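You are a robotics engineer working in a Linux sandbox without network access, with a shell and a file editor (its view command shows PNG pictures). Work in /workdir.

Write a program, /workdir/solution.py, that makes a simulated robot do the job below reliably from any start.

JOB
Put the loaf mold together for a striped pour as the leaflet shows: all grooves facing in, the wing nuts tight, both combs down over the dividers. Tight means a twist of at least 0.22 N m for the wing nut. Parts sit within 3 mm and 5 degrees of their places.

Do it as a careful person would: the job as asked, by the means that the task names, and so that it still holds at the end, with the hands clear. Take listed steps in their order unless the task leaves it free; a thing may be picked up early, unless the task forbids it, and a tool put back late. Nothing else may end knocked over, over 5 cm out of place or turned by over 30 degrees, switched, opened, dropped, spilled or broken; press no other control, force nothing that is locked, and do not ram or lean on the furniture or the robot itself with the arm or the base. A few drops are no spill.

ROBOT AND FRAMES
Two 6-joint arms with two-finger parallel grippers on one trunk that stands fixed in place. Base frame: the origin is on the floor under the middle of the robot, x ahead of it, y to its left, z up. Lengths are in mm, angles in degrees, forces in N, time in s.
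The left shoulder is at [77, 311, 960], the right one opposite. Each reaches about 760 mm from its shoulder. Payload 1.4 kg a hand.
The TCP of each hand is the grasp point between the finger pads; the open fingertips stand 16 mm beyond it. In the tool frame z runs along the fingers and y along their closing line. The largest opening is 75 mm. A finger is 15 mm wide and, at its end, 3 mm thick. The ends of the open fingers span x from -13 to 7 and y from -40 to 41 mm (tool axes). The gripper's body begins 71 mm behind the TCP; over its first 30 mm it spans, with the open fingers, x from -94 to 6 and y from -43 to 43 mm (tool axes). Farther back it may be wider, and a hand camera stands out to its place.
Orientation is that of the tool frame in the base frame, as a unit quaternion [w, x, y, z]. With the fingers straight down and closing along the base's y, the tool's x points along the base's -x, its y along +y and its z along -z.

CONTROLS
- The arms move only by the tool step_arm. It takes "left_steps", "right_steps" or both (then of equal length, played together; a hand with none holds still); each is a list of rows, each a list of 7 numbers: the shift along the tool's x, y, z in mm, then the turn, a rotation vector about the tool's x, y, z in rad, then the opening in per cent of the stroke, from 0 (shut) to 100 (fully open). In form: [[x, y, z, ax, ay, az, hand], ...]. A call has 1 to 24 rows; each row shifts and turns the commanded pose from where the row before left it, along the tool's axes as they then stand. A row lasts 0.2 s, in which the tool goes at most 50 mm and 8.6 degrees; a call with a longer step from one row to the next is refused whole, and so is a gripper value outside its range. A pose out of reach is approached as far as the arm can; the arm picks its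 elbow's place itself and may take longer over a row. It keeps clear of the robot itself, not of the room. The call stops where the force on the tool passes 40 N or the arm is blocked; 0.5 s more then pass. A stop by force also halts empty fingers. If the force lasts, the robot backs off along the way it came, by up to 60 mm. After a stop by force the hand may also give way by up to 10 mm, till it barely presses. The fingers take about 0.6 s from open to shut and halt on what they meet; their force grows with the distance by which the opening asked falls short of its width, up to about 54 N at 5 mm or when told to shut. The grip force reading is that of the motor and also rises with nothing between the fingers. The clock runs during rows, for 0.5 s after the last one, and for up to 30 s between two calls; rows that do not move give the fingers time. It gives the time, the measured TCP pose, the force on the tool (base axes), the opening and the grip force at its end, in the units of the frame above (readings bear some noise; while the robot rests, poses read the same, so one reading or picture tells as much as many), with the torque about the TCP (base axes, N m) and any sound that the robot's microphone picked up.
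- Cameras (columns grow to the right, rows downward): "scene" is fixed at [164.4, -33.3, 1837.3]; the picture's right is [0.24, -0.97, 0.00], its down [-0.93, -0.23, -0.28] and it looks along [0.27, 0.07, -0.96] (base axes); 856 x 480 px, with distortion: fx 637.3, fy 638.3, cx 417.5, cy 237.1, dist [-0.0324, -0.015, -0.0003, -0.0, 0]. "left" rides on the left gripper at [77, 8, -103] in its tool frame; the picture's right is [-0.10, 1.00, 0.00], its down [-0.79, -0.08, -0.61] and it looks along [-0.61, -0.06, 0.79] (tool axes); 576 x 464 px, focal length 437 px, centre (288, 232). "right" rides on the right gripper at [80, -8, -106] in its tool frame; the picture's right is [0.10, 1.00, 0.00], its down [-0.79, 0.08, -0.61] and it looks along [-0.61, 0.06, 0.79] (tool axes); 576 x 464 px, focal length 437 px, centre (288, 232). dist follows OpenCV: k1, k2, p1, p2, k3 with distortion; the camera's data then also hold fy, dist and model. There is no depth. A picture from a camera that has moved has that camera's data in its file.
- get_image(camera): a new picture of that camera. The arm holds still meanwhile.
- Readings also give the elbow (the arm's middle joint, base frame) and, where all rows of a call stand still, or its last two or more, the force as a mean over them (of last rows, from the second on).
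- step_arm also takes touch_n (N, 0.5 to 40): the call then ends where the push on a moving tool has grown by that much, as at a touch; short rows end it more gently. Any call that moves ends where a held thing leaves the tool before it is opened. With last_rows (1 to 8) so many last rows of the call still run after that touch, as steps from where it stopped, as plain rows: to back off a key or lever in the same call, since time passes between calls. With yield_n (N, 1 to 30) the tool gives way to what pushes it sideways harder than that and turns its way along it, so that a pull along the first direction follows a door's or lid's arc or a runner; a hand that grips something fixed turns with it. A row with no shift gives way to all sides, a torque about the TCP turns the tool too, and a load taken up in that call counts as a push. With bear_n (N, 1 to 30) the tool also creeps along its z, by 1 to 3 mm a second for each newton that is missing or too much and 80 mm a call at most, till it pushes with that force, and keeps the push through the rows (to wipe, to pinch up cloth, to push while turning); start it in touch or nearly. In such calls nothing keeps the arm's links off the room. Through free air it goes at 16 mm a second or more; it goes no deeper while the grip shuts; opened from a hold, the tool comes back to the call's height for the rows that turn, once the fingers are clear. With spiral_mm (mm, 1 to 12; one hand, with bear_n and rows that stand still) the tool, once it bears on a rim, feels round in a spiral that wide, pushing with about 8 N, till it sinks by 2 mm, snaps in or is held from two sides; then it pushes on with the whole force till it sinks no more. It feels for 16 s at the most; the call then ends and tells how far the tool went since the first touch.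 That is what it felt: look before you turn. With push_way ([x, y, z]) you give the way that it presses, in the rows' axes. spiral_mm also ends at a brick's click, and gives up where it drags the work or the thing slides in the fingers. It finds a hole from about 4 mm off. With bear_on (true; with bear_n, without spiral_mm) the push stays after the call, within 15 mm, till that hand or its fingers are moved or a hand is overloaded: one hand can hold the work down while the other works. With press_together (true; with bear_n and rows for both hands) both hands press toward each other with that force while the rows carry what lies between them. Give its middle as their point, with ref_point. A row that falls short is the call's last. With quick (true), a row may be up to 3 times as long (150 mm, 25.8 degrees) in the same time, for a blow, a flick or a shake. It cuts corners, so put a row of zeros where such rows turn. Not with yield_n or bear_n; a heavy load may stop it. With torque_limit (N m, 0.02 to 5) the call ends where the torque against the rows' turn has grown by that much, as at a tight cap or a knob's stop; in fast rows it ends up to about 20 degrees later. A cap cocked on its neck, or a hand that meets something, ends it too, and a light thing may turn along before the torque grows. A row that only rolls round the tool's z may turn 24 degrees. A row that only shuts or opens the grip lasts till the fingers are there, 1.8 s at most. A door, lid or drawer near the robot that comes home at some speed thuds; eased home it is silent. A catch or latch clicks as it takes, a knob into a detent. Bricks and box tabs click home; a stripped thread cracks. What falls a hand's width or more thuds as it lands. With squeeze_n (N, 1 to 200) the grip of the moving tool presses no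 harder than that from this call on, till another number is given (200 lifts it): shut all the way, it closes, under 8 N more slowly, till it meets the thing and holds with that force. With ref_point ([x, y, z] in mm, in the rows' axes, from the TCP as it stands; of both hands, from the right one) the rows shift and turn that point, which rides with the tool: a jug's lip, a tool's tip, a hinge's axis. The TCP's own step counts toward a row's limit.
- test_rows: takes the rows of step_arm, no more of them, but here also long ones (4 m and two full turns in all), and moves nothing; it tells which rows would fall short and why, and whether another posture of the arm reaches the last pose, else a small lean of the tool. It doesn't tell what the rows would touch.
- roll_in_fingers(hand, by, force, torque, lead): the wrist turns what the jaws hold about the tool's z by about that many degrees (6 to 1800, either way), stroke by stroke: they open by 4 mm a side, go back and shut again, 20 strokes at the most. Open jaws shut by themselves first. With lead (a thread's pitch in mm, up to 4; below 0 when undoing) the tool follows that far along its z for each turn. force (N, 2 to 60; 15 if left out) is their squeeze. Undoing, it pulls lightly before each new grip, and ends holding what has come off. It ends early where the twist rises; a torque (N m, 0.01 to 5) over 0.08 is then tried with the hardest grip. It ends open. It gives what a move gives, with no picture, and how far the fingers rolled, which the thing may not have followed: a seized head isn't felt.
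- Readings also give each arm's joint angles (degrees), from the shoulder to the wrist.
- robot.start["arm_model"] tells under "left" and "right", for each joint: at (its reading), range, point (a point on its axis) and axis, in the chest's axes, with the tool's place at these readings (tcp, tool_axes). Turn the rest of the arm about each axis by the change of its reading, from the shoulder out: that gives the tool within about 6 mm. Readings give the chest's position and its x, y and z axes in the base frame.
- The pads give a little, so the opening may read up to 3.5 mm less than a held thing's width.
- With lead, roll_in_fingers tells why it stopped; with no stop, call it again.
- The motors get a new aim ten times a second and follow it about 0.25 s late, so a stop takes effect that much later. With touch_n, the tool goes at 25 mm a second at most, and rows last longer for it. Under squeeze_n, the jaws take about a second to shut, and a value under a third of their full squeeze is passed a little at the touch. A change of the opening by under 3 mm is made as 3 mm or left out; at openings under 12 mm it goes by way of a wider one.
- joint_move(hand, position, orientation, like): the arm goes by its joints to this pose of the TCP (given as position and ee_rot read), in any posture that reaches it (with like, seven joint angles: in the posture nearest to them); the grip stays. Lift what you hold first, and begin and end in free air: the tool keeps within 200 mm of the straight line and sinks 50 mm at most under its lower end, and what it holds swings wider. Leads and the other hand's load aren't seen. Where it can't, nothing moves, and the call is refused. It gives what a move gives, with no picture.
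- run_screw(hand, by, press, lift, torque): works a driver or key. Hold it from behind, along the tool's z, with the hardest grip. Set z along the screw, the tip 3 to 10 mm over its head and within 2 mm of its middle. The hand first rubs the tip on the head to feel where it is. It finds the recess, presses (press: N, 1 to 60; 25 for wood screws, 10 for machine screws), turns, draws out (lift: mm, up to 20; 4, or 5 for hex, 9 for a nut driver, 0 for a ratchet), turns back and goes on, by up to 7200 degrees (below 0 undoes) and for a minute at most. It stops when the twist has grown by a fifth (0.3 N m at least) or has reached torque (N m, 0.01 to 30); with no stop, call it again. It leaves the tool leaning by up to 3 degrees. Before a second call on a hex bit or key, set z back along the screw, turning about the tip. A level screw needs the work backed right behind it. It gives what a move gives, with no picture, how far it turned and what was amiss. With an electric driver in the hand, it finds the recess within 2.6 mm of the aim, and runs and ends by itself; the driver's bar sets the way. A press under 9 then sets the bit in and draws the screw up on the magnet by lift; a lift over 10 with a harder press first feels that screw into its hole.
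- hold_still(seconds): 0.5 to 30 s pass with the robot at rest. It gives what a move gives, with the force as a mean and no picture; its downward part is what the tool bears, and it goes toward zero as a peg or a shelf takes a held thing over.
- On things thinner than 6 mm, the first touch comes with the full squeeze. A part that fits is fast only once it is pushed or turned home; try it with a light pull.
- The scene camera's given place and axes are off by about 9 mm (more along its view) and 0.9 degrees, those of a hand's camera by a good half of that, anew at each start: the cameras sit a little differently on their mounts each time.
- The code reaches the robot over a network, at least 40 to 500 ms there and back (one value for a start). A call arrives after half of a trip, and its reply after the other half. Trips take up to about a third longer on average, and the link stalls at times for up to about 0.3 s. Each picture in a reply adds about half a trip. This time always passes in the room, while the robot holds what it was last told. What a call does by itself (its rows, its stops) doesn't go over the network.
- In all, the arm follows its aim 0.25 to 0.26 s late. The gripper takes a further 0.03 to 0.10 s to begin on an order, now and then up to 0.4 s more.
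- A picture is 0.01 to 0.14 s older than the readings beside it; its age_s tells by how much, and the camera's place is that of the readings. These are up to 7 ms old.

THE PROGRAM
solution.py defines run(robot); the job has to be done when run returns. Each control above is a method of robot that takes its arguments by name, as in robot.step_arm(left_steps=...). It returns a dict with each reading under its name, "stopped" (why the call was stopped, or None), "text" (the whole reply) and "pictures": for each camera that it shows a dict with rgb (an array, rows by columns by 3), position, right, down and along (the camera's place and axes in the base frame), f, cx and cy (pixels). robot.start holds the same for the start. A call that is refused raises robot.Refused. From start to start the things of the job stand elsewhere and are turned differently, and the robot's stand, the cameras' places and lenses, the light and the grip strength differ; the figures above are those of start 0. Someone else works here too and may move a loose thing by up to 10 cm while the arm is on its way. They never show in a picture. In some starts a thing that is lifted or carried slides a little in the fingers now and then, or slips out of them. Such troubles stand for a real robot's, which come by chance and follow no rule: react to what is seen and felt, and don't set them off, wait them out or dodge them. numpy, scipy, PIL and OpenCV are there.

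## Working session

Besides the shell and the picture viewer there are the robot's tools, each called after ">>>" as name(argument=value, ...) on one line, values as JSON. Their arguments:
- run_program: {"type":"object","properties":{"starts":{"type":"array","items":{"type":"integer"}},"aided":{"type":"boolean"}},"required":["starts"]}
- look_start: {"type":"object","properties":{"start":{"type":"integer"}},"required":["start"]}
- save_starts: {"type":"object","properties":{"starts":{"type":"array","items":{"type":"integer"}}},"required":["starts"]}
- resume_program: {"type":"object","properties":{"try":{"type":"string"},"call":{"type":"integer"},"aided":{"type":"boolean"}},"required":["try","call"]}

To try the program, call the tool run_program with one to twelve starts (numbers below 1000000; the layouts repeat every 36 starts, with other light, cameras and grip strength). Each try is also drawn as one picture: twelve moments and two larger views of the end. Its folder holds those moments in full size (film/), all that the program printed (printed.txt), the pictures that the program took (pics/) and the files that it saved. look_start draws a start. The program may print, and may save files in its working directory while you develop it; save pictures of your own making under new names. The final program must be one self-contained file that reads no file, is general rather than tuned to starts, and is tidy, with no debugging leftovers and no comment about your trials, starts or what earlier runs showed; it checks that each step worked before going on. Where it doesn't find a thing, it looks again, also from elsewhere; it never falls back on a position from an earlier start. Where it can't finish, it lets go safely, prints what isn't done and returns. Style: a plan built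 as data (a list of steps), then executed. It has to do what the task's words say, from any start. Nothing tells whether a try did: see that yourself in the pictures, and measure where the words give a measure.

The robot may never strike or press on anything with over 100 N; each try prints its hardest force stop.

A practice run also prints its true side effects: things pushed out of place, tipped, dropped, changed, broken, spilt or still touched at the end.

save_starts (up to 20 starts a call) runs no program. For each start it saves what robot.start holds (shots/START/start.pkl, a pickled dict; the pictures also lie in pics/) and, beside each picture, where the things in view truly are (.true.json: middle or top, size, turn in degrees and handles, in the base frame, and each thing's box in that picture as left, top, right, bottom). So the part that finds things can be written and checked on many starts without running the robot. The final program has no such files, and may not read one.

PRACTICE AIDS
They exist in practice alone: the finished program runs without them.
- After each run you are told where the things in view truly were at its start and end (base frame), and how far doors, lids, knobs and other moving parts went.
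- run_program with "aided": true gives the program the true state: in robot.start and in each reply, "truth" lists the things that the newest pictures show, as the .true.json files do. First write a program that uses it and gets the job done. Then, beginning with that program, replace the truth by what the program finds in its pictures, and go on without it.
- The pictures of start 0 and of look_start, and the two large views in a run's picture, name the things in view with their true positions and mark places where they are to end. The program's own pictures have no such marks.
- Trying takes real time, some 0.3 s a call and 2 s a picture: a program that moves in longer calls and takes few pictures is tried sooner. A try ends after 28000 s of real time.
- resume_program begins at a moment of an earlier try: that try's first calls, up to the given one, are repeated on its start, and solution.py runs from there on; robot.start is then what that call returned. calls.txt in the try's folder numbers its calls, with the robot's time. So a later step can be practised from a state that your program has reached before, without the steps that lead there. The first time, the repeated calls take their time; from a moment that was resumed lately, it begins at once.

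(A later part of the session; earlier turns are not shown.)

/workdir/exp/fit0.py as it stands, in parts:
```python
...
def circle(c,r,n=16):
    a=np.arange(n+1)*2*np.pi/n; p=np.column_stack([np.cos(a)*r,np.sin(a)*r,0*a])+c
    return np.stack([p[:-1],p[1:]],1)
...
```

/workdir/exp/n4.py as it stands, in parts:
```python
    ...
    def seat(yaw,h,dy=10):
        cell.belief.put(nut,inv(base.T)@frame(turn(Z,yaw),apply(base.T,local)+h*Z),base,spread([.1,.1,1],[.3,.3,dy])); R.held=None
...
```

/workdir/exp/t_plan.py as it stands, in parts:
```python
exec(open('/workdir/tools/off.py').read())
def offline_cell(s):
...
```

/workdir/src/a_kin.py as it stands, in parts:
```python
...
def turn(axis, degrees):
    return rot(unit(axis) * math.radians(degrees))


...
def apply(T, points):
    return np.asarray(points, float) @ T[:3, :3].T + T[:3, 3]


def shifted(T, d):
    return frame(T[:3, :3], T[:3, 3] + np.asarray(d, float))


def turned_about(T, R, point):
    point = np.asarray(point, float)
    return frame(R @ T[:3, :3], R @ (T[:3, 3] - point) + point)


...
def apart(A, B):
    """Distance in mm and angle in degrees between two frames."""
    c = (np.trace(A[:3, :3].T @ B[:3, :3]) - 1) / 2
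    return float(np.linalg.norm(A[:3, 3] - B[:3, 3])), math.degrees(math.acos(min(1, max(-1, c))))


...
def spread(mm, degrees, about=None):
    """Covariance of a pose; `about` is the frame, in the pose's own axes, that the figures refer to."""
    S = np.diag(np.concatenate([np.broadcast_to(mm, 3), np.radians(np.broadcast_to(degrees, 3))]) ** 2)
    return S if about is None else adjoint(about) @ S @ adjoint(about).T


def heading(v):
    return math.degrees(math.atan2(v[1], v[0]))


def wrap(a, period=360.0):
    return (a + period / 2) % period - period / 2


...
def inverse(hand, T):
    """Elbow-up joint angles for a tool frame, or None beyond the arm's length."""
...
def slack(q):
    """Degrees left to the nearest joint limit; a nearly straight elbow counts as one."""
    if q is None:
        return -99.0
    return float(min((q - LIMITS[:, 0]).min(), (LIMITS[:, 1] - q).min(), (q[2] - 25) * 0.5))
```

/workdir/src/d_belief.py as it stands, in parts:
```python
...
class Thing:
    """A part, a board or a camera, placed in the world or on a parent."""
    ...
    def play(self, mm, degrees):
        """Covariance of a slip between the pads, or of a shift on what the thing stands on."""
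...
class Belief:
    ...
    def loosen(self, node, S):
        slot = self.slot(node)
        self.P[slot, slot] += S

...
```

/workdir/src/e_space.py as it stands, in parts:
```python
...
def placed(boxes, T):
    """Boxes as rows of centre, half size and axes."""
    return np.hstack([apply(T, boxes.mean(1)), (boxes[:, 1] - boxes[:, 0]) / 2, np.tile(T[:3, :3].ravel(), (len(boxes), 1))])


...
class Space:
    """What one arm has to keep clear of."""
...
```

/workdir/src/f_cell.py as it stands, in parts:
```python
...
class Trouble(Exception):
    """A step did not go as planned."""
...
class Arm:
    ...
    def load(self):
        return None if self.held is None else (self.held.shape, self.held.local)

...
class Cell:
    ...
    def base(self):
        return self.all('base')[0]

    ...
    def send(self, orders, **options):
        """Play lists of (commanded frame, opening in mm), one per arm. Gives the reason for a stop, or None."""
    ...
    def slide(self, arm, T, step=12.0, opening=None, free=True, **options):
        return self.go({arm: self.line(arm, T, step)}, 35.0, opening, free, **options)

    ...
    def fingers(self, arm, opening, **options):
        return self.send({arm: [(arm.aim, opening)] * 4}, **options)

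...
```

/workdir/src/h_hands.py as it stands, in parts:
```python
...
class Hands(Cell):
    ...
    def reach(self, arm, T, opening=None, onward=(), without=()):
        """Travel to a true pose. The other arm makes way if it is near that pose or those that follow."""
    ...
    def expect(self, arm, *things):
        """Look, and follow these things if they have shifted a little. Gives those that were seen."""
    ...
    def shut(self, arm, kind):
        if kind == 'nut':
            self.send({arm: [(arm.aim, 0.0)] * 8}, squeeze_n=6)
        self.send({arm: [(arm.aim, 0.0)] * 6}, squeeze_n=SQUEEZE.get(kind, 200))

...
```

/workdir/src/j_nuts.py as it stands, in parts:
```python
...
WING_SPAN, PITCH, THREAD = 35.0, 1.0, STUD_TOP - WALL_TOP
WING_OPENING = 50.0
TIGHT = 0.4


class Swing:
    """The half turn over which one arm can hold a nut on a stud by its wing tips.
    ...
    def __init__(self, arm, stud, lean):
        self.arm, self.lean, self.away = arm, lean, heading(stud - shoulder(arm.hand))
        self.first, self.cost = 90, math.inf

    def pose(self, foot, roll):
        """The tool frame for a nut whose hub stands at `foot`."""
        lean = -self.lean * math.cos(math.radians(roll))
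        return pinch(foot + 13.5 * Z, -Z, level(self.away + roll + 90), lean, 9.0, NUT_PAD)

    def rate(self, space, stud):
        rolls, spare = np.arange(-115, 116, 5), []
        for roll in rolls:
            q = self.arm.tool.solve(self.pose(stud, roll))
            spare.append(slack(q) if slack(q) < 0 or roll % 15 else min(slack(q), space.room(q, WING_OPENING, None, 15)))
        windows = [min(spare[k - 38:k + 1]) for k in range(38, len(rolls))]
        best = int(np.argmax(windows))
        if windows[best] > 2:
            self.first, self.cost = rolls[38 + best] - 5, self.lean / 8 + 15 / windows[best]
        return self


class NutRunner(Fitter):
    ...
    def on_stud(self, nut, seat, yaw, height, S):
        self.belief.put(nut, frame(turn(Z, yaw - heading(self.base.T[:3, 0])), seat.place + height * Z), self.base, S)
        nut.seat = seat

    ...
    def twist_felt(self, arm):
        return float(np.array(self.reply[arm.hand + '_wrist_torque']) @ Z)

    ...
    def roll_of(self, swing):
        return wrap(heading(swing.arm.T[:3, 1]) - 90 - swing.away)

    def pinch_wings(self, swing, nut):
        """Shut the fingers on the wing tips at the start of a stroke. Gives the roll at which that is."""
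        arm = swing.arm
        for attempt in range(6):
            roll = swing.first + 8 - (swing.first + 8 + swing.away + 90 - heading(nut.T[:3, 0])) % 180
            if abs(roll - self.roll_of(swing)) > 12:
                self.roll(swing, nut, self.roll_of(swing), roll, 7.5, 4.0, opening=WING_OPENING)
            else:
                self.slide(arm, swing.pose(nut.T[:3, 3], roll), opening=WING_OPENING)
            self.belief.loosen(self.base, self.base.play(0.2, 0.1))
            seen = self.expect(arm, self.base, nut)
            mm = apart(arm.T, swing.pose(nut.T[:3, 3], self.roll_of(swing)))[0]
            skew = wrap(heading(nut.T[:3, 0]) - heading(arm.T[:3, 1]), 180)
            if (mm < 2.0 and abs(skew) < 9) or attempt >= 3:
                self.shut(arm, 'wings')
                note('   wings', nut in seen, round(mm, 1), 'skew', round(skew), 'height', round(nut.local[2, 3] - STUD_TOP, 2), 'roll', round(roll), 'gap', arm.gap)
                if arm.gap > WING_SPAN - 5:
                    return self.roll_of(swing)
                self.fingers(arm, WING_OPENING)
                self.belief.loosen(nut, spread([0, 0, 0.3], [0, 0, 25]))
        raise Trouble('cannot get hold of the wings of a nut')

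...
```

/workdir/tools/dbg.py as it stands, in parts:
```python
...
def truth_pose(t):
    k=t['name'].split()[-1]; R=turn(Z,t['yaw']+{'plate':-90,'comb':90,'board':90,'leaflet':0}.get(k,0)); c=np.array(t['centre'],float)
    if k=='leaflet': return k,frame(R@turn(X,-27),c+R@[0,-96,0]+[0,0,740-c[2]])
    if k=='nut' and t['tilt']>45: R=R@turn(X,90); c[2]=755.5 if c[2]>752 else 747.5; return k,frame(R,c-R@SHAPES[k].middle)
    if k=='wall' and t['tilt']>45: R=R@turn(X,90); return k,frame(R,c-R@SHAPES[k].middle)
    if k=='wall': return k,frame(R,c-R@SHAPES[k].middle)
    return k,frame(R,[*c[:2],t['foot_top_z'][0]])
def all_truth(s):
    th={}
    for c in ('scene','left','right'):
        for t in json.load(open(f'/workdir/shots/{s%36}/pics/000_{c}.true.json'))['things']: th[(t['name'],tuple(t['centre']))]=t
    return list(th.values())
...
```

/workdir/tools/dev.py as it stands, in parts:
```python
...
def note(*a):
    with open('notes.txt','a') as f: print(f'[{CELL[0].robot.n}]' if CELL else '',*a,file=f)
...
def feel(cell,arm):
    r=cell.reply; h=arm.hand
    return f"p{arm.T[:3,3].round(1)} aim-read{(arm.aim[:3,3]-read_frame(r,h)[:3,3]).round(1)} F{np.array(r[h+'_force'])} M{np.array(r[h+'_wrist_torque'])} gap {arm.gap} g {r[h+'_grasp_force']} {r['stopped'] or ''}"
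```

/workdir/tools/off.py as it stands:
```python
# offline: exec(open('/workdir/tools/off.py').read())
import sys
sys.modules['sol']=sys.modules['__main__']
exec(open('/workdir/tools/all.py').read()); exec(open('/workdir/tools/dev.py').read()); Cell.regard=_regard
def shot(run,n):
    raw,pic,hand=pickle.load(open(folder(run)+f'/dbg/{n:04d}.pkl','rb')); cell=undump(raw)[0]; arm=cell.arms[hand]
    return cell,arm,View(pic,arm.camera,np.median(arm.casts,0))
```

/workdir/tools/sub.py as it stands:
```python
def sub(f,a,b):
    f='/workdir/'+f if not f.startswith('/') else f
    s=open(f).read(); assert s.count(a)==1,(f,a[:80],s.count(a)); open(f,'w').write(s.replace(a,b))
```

```bash
cd /workdir
cat > /tmp/ed.py <<'E'
exec(open('/workdir/tools/sub.py').read())
f='src/j_nuts.py'
s=open('/workdir/'+f).read()
s=s[:s.index('    def pinch_wings')]+'''    def pinch_nut(self, swing, nut, offset, kind):
        """Shut the fingers on a nut, `offset` degrees round from its wing tips. Gives the roll at which that is."""
        arm, width = swing.arm, 2 * HUB_RADIUS if offset else WING_SPAN
        for attempt in range(6):
            roll = swing.roll_for(nut, offset)
            if abs(roll - self.roll_of(swing)) > 12:
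                self.roll(swing, nut, self.roll_of(swing), roll, 7.5, 4.0, opening=WING_OPENING)
            else:
                self.slide(arm, swing.pose(nut.T[:3, 3], roll), opening=WING_OPENING)
            self.belief.loosen(self.base, self.base.play(0.2, 0.1))
            seen = self.expect(arm, self.base, nut)
            mm = apart(arm.T, swing.pose(nut.T[:3, 3], self.roll_of(swing)))[0]
            skew = wrap(heading(nut.T[:3, 0]) - heading(arm.T[:3, 1]) + offset, 180)
            if (mm < 2.0 and abs(skew) < 9) or attempt >= 3:
                self.shut(arm, kind)
                note('   wings', nut in seen, round(mm, 1), 'skew', round(skew), 'height', round(nut.local[2, 3] - STUD_TOP, 2), 'roll', round(roll), 'gap', arm.gap)
                if abs(arm.gap - width) < 5:
                    return self.roll_of(swing)
                self.fingers(arm, WING_OPENING)
                self.belief.loosen(nut, spread([0, 0, 0.3], [0, 0, 25]))
        raise Trouble('cannot get hold of the wings of a nut')

    def release_nut(self, swing, nut, offset, start):
        arm, turned = swing.arm, start - self.roll_of(swing)
        self.on_stud(nut, nut.seat, heading(arm.T[:3, 1]) - offset, nut.local[2, 3] - STUD_TOP - PITCH * turned / 360,
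                     spread([0.15, 0.15, 0.3], [0.3, 0.3, 8]))
        self.go({arm: [arm.q]}, free=False)
        self.fingers(arm, WING_OPENING, squeeze_n=200)

    def run_down(self, swing, nut):
        """Turn the nut by its wing tips, half a turn at a time, until it bears on the wall."""
        for _ in range(int(2 * THREAD / PITCH) + 10):
            roll = self.pinch_nut(swing, nut, 0, 'wings')
            left = nut.local[2, 3] - WALL_TOP
            stopped = self.roll(swing, nut, roll, max(swing.low + 5, swing.first - 180), 7.5 if left > 1.5 else 4.0,
                                press=2.5 if left > THREAD - 2 else 0.5, free=False, torque_limit=0.25)
            note('   stroke', round(self.roll_of(swing)), feel(self, swing.arm))
            resists = stopped or self.twist_felt(swing.arm) > 0.16
            self.release_nut(swing, nut, 0, roll)
            if resists and left < 1.5:
                return
        raise Trouble('a nut does not run down its thread')

    def wrench(self, swing, nut, offset):
        """Wind the nut on in small steps. True once it bears the twist that counts as tight."""
        arm, tight = swing.arm, False
        if swing.roll_for(nut, offset) < swing.low + 15:
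            return False
        start = self.pinch_nut(swing, nut, offset, 'wrench')
        while not tight and self.roll_of(swing) > max(swing.low, start - (90 if offset else 22)):
            aim = turned_about(arm.aim, turn(Z, -4), nut.T[:3, 3])
            if slack(inverse(arm.hand, aim)) < 0 or self.send({arm: [(aim, 0.0)] * 4}):
                break
            note('      wind', round(self.roll_of(swing), 1), feel(self, arm))
            tight = self.twist_felt(arm) > TIGHT
        self.release_nut(swing, nut, offset - 10 if offset else 0, start)
        return tight

    def tighten(self, seat):
        nut, swing = next(nut for nut in self.all('nut') if nut.seat is seat), self.swing(seat)
        if swing is None:
            raise Trouble(f'{seat.name} cannot be turned from here')
        arm = swing.arm
        note('TIGHTEN', seat.name, arm.hand, swing.lean, swing.low, swing.first, swing.high)
        poses = [swing.pose(nut.T[:3, 3], roll) for roll in range(swing.low, swing.high, 30)]
        self.reach(arm, shifted(swing.pose(nut.T[:3, 3], swing.roll_for(nut, 0)), 22 * Z), WING_OPENING, poses)
        self.expect(arm, self.base, nut)
        for _ in range(3):
            self.run_down(swing, nut)
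            if any(self.wrench(swing, nut, offset) for offset in (ACROSS_HUB, 0, ACROSS_HUB)):
                self.slide(arm, shifted(arm.T, 25 * Z))
                self.belief.loosen(self.base, self.base.play(1, 1))
                self.expect(arm, self.base, nut)
                note('   tight', round(nut.local[2, 3] - WALL_TOP, 2))
                return
        raise Trouble(f'{seat.name} does not get tight')
'''
open('/workdir/'+f,'w').write(s)
sub(f,'''TIGHT = 0.4
''','''# The twist asked of a tight nut as the motors read it, their friction included.
TIGHT = 0.45
# Turned this far from the wing tips, the pads hold the hub and bear on the wings like a wrench.
ACROSS_HUB = 80
''')
sub(f,'''        self.first, self.cost = 90, math.inf
''','''        self.low, self.first, self.high, self.cost = -90, 90, 90, math.inf
''')
sub(f,'''    def rate(self, space, stud):''','''    def roll_for(self, nut, offset):
        """The highest roll that puts the closing line `offset` degrees round from the wings."""
        top = self.high if offset else self.first + 8
        return top - (top + self.away + 90 - offset - heading(nut.T[:3, 0])) % 180

    def rate(self, space, stud):''')
sub(f,'''            self.first, self.cost = rolls[38 + best] - 5, self.lean / 8 + 15 / windows[best]
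''','''            self.first, self.cost = rolls[38 + best] - 5, self.lean / 8 + 15 / windows[best]
            blocked = np.concatenate([[-120], rolls[np.array(spare) <= 2], [120]])
            self.low, self.high = blocked[blocked < self.first].max() + 5, blocked[blocked > self.first].min() - 5
''')
E
python /tmp/ed.py
cat > tools/top.py <<'E'
# top views of layouts
def topview(c,sc=0.4,title='',extra=()):
    H,W=int(800*sc),int(1400*sc); im=np.full((H,W,3),255,np.uint8)
    px=lambda p:np.stack([(700-p[...,1])*sc,(850-p[...,0])*sc],-1).round().astype(np.int32)
    t=c.table; cv2.fillPoly(im,[px(np.array([[t.near,t.right],[t.near+700,t.right],[t.near+700,t.right+1260],[t.near,t.right+1260]]))],(200,225,245))
    cv2.fillPoly(im,[px(np.array([[0,-410],[162,-410],[162,410],[0,410]]))],(120,120,120))
    for y in(-300,300): cv2.circle(im,tuple(map(int,px(np.array([60,y])))),int(460*sc),(170,170,170),1)
    col=dict(board=(220,150,100),base=(180,180,180),wall=(255,255,255),plate=(160,160,0),divider=(180,80,255),comb=(0,200,220),nut=(0,0,0),leaflet=(0,120,0))
    for th in sorted(c.things,key=lambda t:list(col).index(t.kind)):
        h=cv2.convexHull(px(apply(th.T,th.shape.corners))); cv2.fillPoly(im,[h],col[th.kind])
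        if th.kind in('wall','base'): cv2.polylines(im,[h],True,(0,0,255) if th.T[2,2]<.5 else (0,0,0))
    for T in extra: cv2.polylines(im,[cv2.convexHull(px(apply(T,SHAPES['base'].corners)))],True,(0,140,0))
    cv2.putText(im,title,(3,16),0,0.6,(0,0,0),2); cv2.rectangle(im,(0,0),(W-1,H-1),(0,0,0))
    return im
E
cat > /tmp/a.py <<'E'
__name__='x'
exec(open('/workdir/exp/t_plan.py').read()); exec(open('/workdir/tools/top.py').read())
ims=[]
for s in range(36):
    c=offline_cell(s)
    for t in all_truth(s):
        if t['name'].endswith('leaflet'): c.add(Thing(*truth_pose(t)),spread(1,1))
    ims.append(topview(c,0.34,str(s)))
cv2.imwrite('/workdir/pics/a.png',np.vstack([np.hstack(ims[i:i+4]) for i in range(0,20,4)]))
cv2.imwrite('/workdir/pics/b.png',np.vstack([np.hstack(ims[i:i+4]) for i in range(20,36,4)]))
c=offline_cell(17); arm=c.arms['right']; sp=Space(arm,placed(STAND,np.eye(4)))
for d in range(420,520,10):
    st=np.array([60+d*.87,-300+d*.493,838]); print(d,[(round(w.cost,1),int(w.low),int(w.high)) for w in [Swing(arm,st,l).rate(sp,st) for l in (0,8,16,24)]])
E
python /tmp/a.py
```

```text
420 [(1.0, -115, 115), (2.0, -115, 115), (3.0, -115, 115), (4.0, -115, 115)]
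430 [(1.0, -115, 115), (2.0, -115, 115), (3.0, -115, 115), (4.0, -115, 115)]
440 [(1.1, -115, 115), (2.0, -115, 115), (3.0, -115, 115), (4.0, -115, 115)]
450 [(1.4, -115, 115), (2.0, -115, 115), (3.0, -115, 115), (4.0, -115, 115)]
460 [(2.3, -115, 115), (2.0, -115, 115), (3.0, -115, 115), (4.0, -115, 115)]
470 [(inf, -90, 90), (2.1, -115, 115), (3.0, -115, 115), (4.0, -115, 115)]
480 [(inf, -90, 90), (2.4, -115, 115), (3.2, -115, 115), (4.1, -115, 115)]
490 [(inf, -90, 90), (3.4, -115, 115), (3.6, -115, 115), (4.5, -115, 115)]
500 [(inf, -90, 90), (inf, -90, 90), (5.3, -115, 115), (5.5, -115, 115)]
510 [(inf, -90, 90), (inf, -90, 90), (inf, -90, 90), (inf, -90, 90)]
```

View /workdir/pics/a.png

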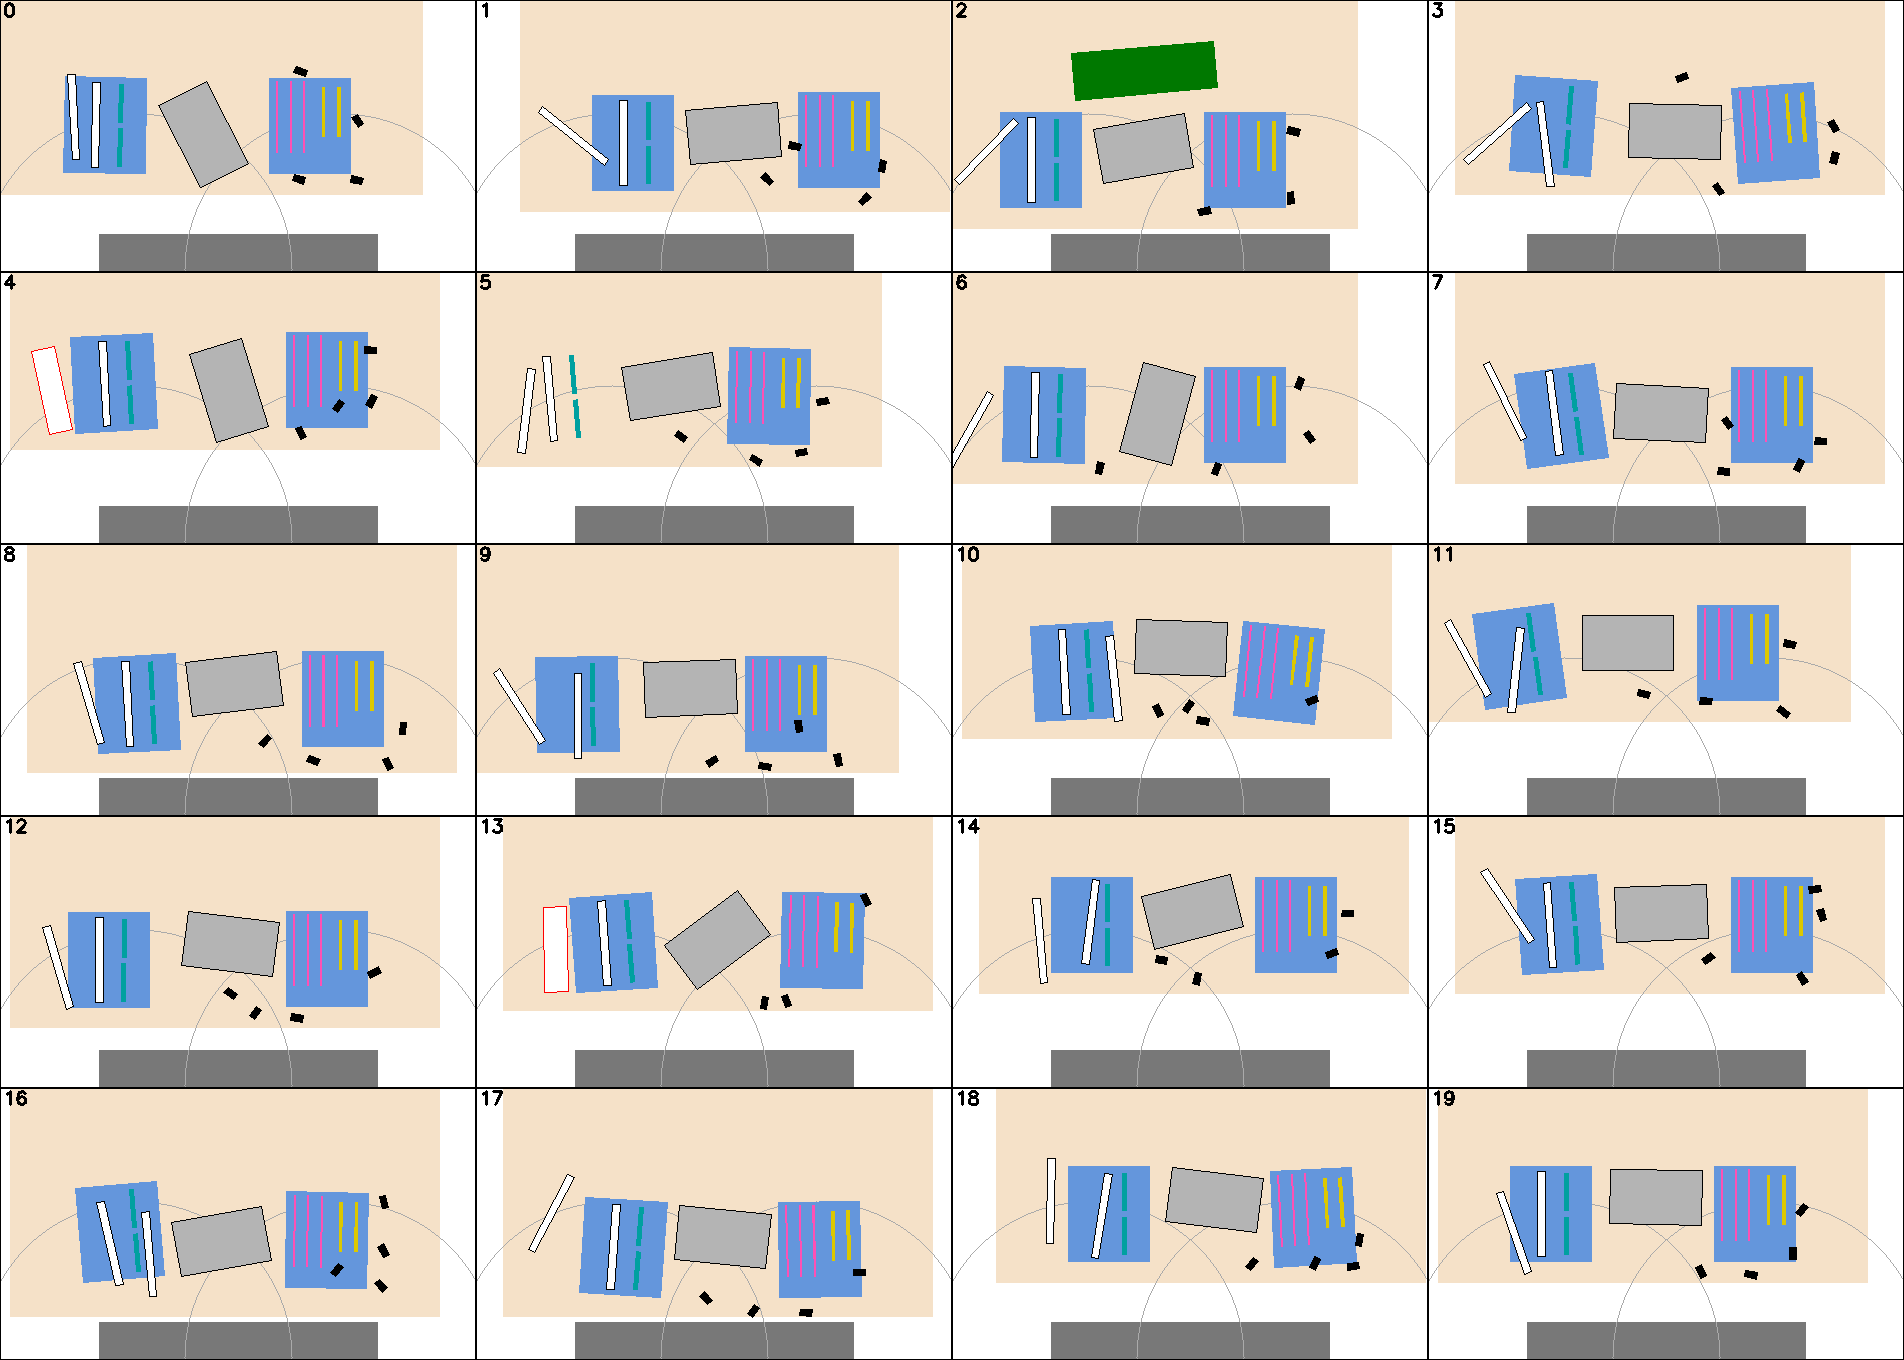

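View /workdir/pics/b.png

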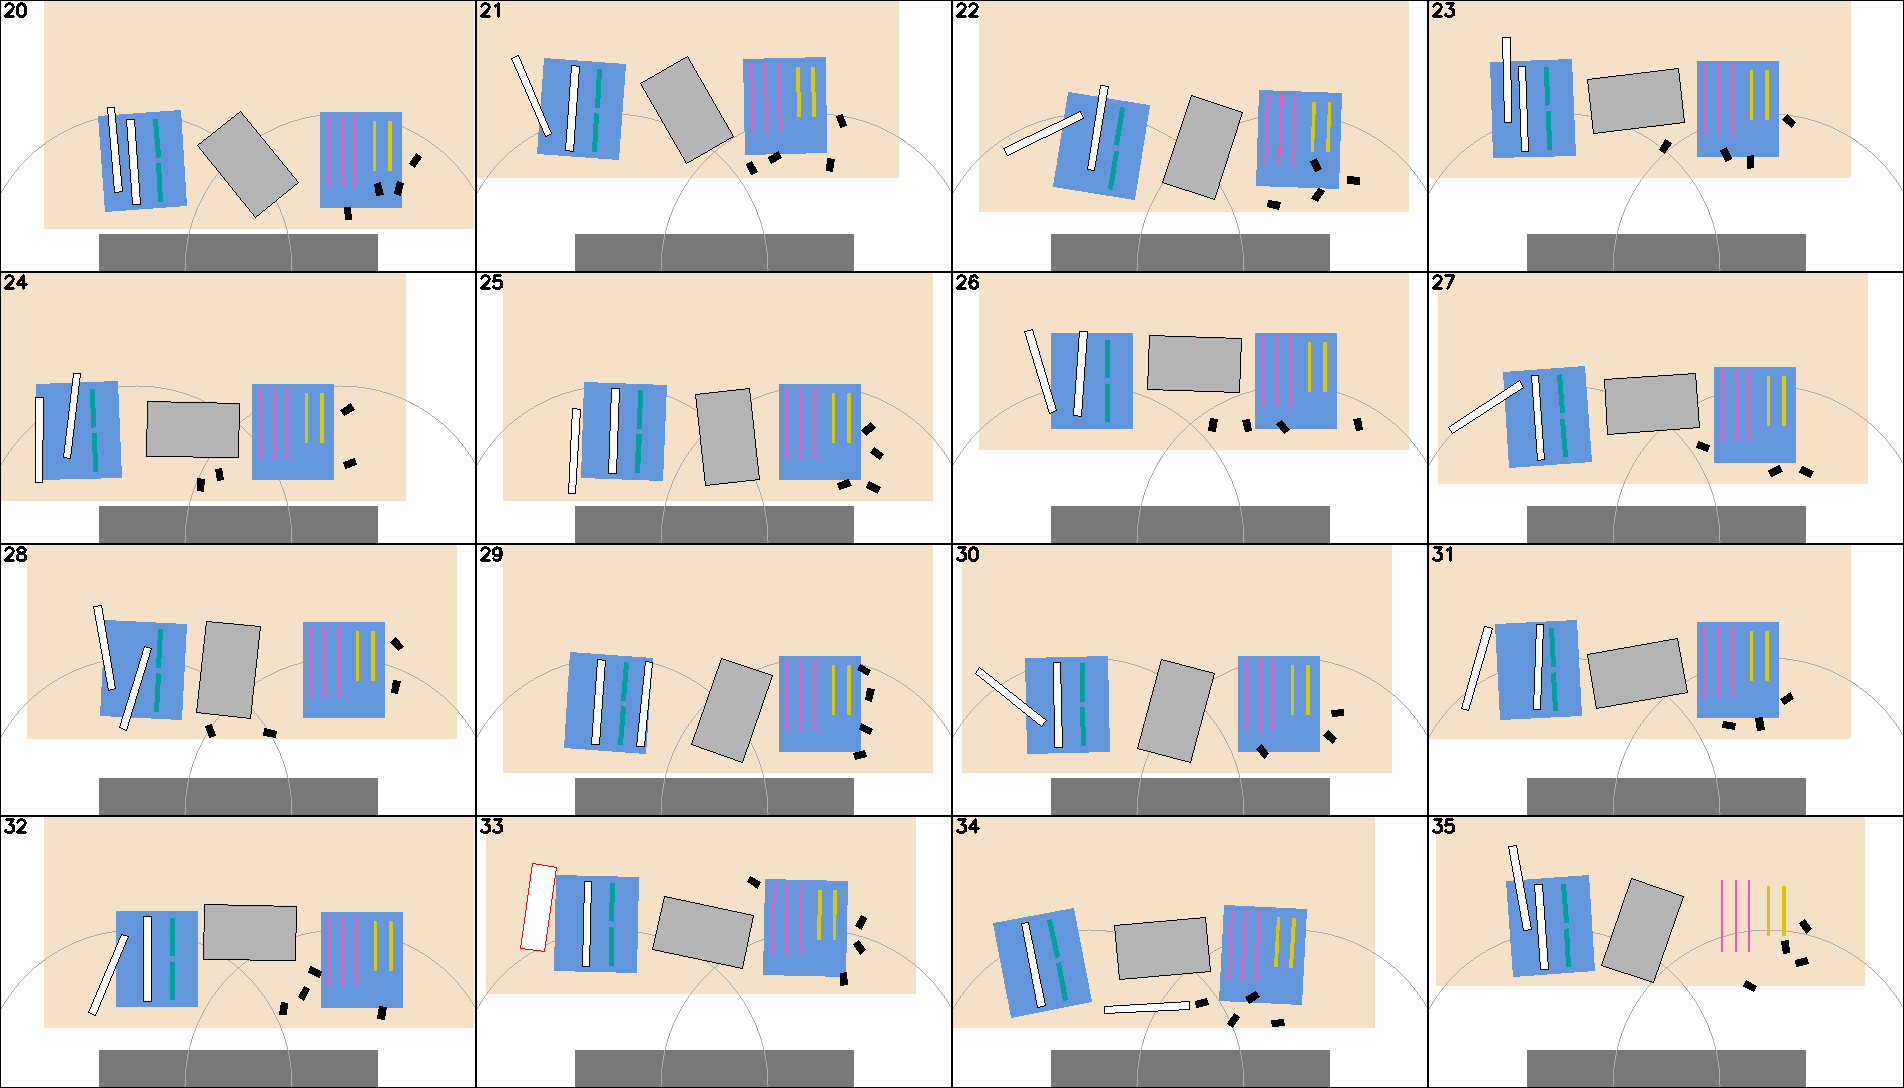

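```bash
cd /workdir; wc -l src/*.py; grep -n "def " src/j_nuts.py; ls shots/0/pics; python - <<'E'
import json
d=json.load(open('/workdir/shots/4/pics/000_scene.true.json'))
print(d.keys())
for t in d['things']: print(t)
E
```

```text
  189 src/a_kin.py
  185 src/b_shapes.py
  304 src/c_fit.py
  175 src/d_belief.py
  152 src/e_space.py
  228 src/f_cell.py
  193 src/g_plan.py
  207 src/h_hands.py
  123 src/i_fitting.py
  175 src/j_nuts.py
 1931 total
18:    def __init__(self, arm, stud, lean):
22:    def pose(self, foot, roll):
27:    def roll_for(self, nut, offset):
32:    def rate(self, space, stud):
49:    def swing(self, seat):
54:    def on_stud(self, nut, seat, yaw, height, S):
58:    def start_nut(self, move, seat):
63:        def goal():
87:    def twist_felt(self, arm):
90:    def roll(self, swing, nut, start, end, step, lift=0.0, press=0.0, **options):
97:    def roll_of(self, swing):
100:    def pinch_nut(self, swing, nut, offset, kind):
122:    def release_nut(self, swing, nut, offset, start):
129:    def run_down(self, swing, nut):
143:    def wrench(self, swing, nut, offset):
158:    def tighten(self, seat):
000_left.json
000_left.png
000_left.true.json
000_right.json
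000_right.png
000_right.true.json
000_scene.json
000_scene.png
000_scene.true.json
dict_keys(['time_s', 'things'])
{'name': 'mold base', 'centre': [502.0, 29.0, 789.0], 'size': [270.0, 160.0, 98.0], 'yaw': 17.0, 'tilt': 0, 'foot_top_z': [740.0, 838.0], 'box': [360, 155, 469, 276]}
{'name': 'long wall', 'centre': [503.0, 548.0, 751.0], 'size': [250.0, 22.0, 70.0], 'yaw': -168.0, 'tilt': 90, 'foot_top_z': [740.0, 762.0], 'box': [214, 90, 289, 152]}
{'name': 'grooved end plate', 'centre': [591.0, 324.0, 783.0], 'size': [12.0, 111.0, 70.0], 'yaw': -87.0, 'tilt': 0, 'foot_top_z': [748.0, 818.0], 'box': [340, 104, 360, 128]}
{'name': 'long wall', 'centre': [523.0, 394.0, 783.0], 'size': [250.0, 22.0, 70.0], 'yaw': 3.0, 'tilt': 0, 'foot_top_z': [748.0, 818.0], 'box': [260, 88, 339, 169]}
{'name': 'grooved end plate', 'centre': [461.0, 318.0, 783.0], 'size': [12.0, 111.0, 70.0], 'yaw': -87.0, 'tilt': 0, 'foot_top_z': [748.0, 818.0], 'box': [293, 158, 313, 180]}
{'name': 'divider', 'centre': [560.0, -164.0, 790.0], 'size': [209.0, 3.0, 85.0], 'yaw': 0.0, 'tilt': 2, 'foot_top_z': [748.0, 833.0], 'box': [476, 187, 534, 276]}
{'name': 'divider', 'centre': [560.0, -204.0, 790.0], 'size': [209.0, 3.0, 85.0], 'yaw': 0.0, 'tilt': 2, 'foot_top_z': [748.0, 833.0], 'box': [492, 196, 551, 286]}
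{'name': 'divider', 'centre': [560.0, -244.0, 790.0], 'size': [209.0, 3.0, 85.0], 'yaw': 0.0, 'tilt': 2, 'foot_top_z': [748.0, 833.0], 'box': [508, 206, 568, 297]}
{'name': 'spacer comb', 'centre': [574.0, -300.0, 767.0], 'size': [8.0, 144.0, 38.0], 'yaw': -90.0, 'tilt': 0, 'foot_top_z': [748.0, 786.0], 'box': [542, 237, 583, 296]}
{'name': 'spacer comb', 'centre': [574.0, -345.0, 767.0], 'size': [8.0, 144.0, 38.0], 'yaw': -90.0, 'tilt': 0, 'foot_top_z': [748.0, 786.0], 'box': [562, 248, 602, 308]}
{'name': 'wing nut', 'centre': [621.0, -388.0, 750.0], 'size': [35.0, 15.0, 19.0], 'yaw': -93.0, 'tilt': 88, 'foot_top_z': [735.0, 766.0], 'box': [601, 271, 613, 285]}
{'name': 'wing nut', 'centre': [457.0, -294.0, 755.0], 'size': [35.0, 15.0, 19.0], 'yaw': 142.0, 'tilt': 90, 'foot_top_z': [748.0, 763.0], 'box': [521, 303, 538, 315]}
{'name': 'wing nut', 'centre': [378.0, -184.0, 747.0], 'size': [35.0, 15.0, 19.0], 'yaw': -155.0, 'tilt': 90, 'foot_top_z': [740.0, 755.0], 'box': [457, 300, 469, 317]}
{'name': 'wing nut', 'centre': [471.0, -392.0, 747.0], 'size': [35.0, 15.0, 19.0], 'yaw': 150.0, 'tilt': 90, 'foot_top_z': [735.0, 760.0], 'box': [567, 327, 581, 339]}
{'name': 'mold wall board', 'centre': [524.0, 366.0, 750.0], 'size': [240.0, 280.0, 20.0], 'yaw': -87.0, 'tilt': 0, 'foot_top_z': [740.0, 760.0], 'box': [239, 105, 386, 202]}
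{'name': 'mold divider board', 'centre': [535.0, -260.0, 754.0], 'size': [240.0, 280.0, 28.0], 'yaw': -90.0, 'tilt': 0, 'foot_top_z': [740.0, 768.0], 'box': [450, 202, 615, 358]}
```

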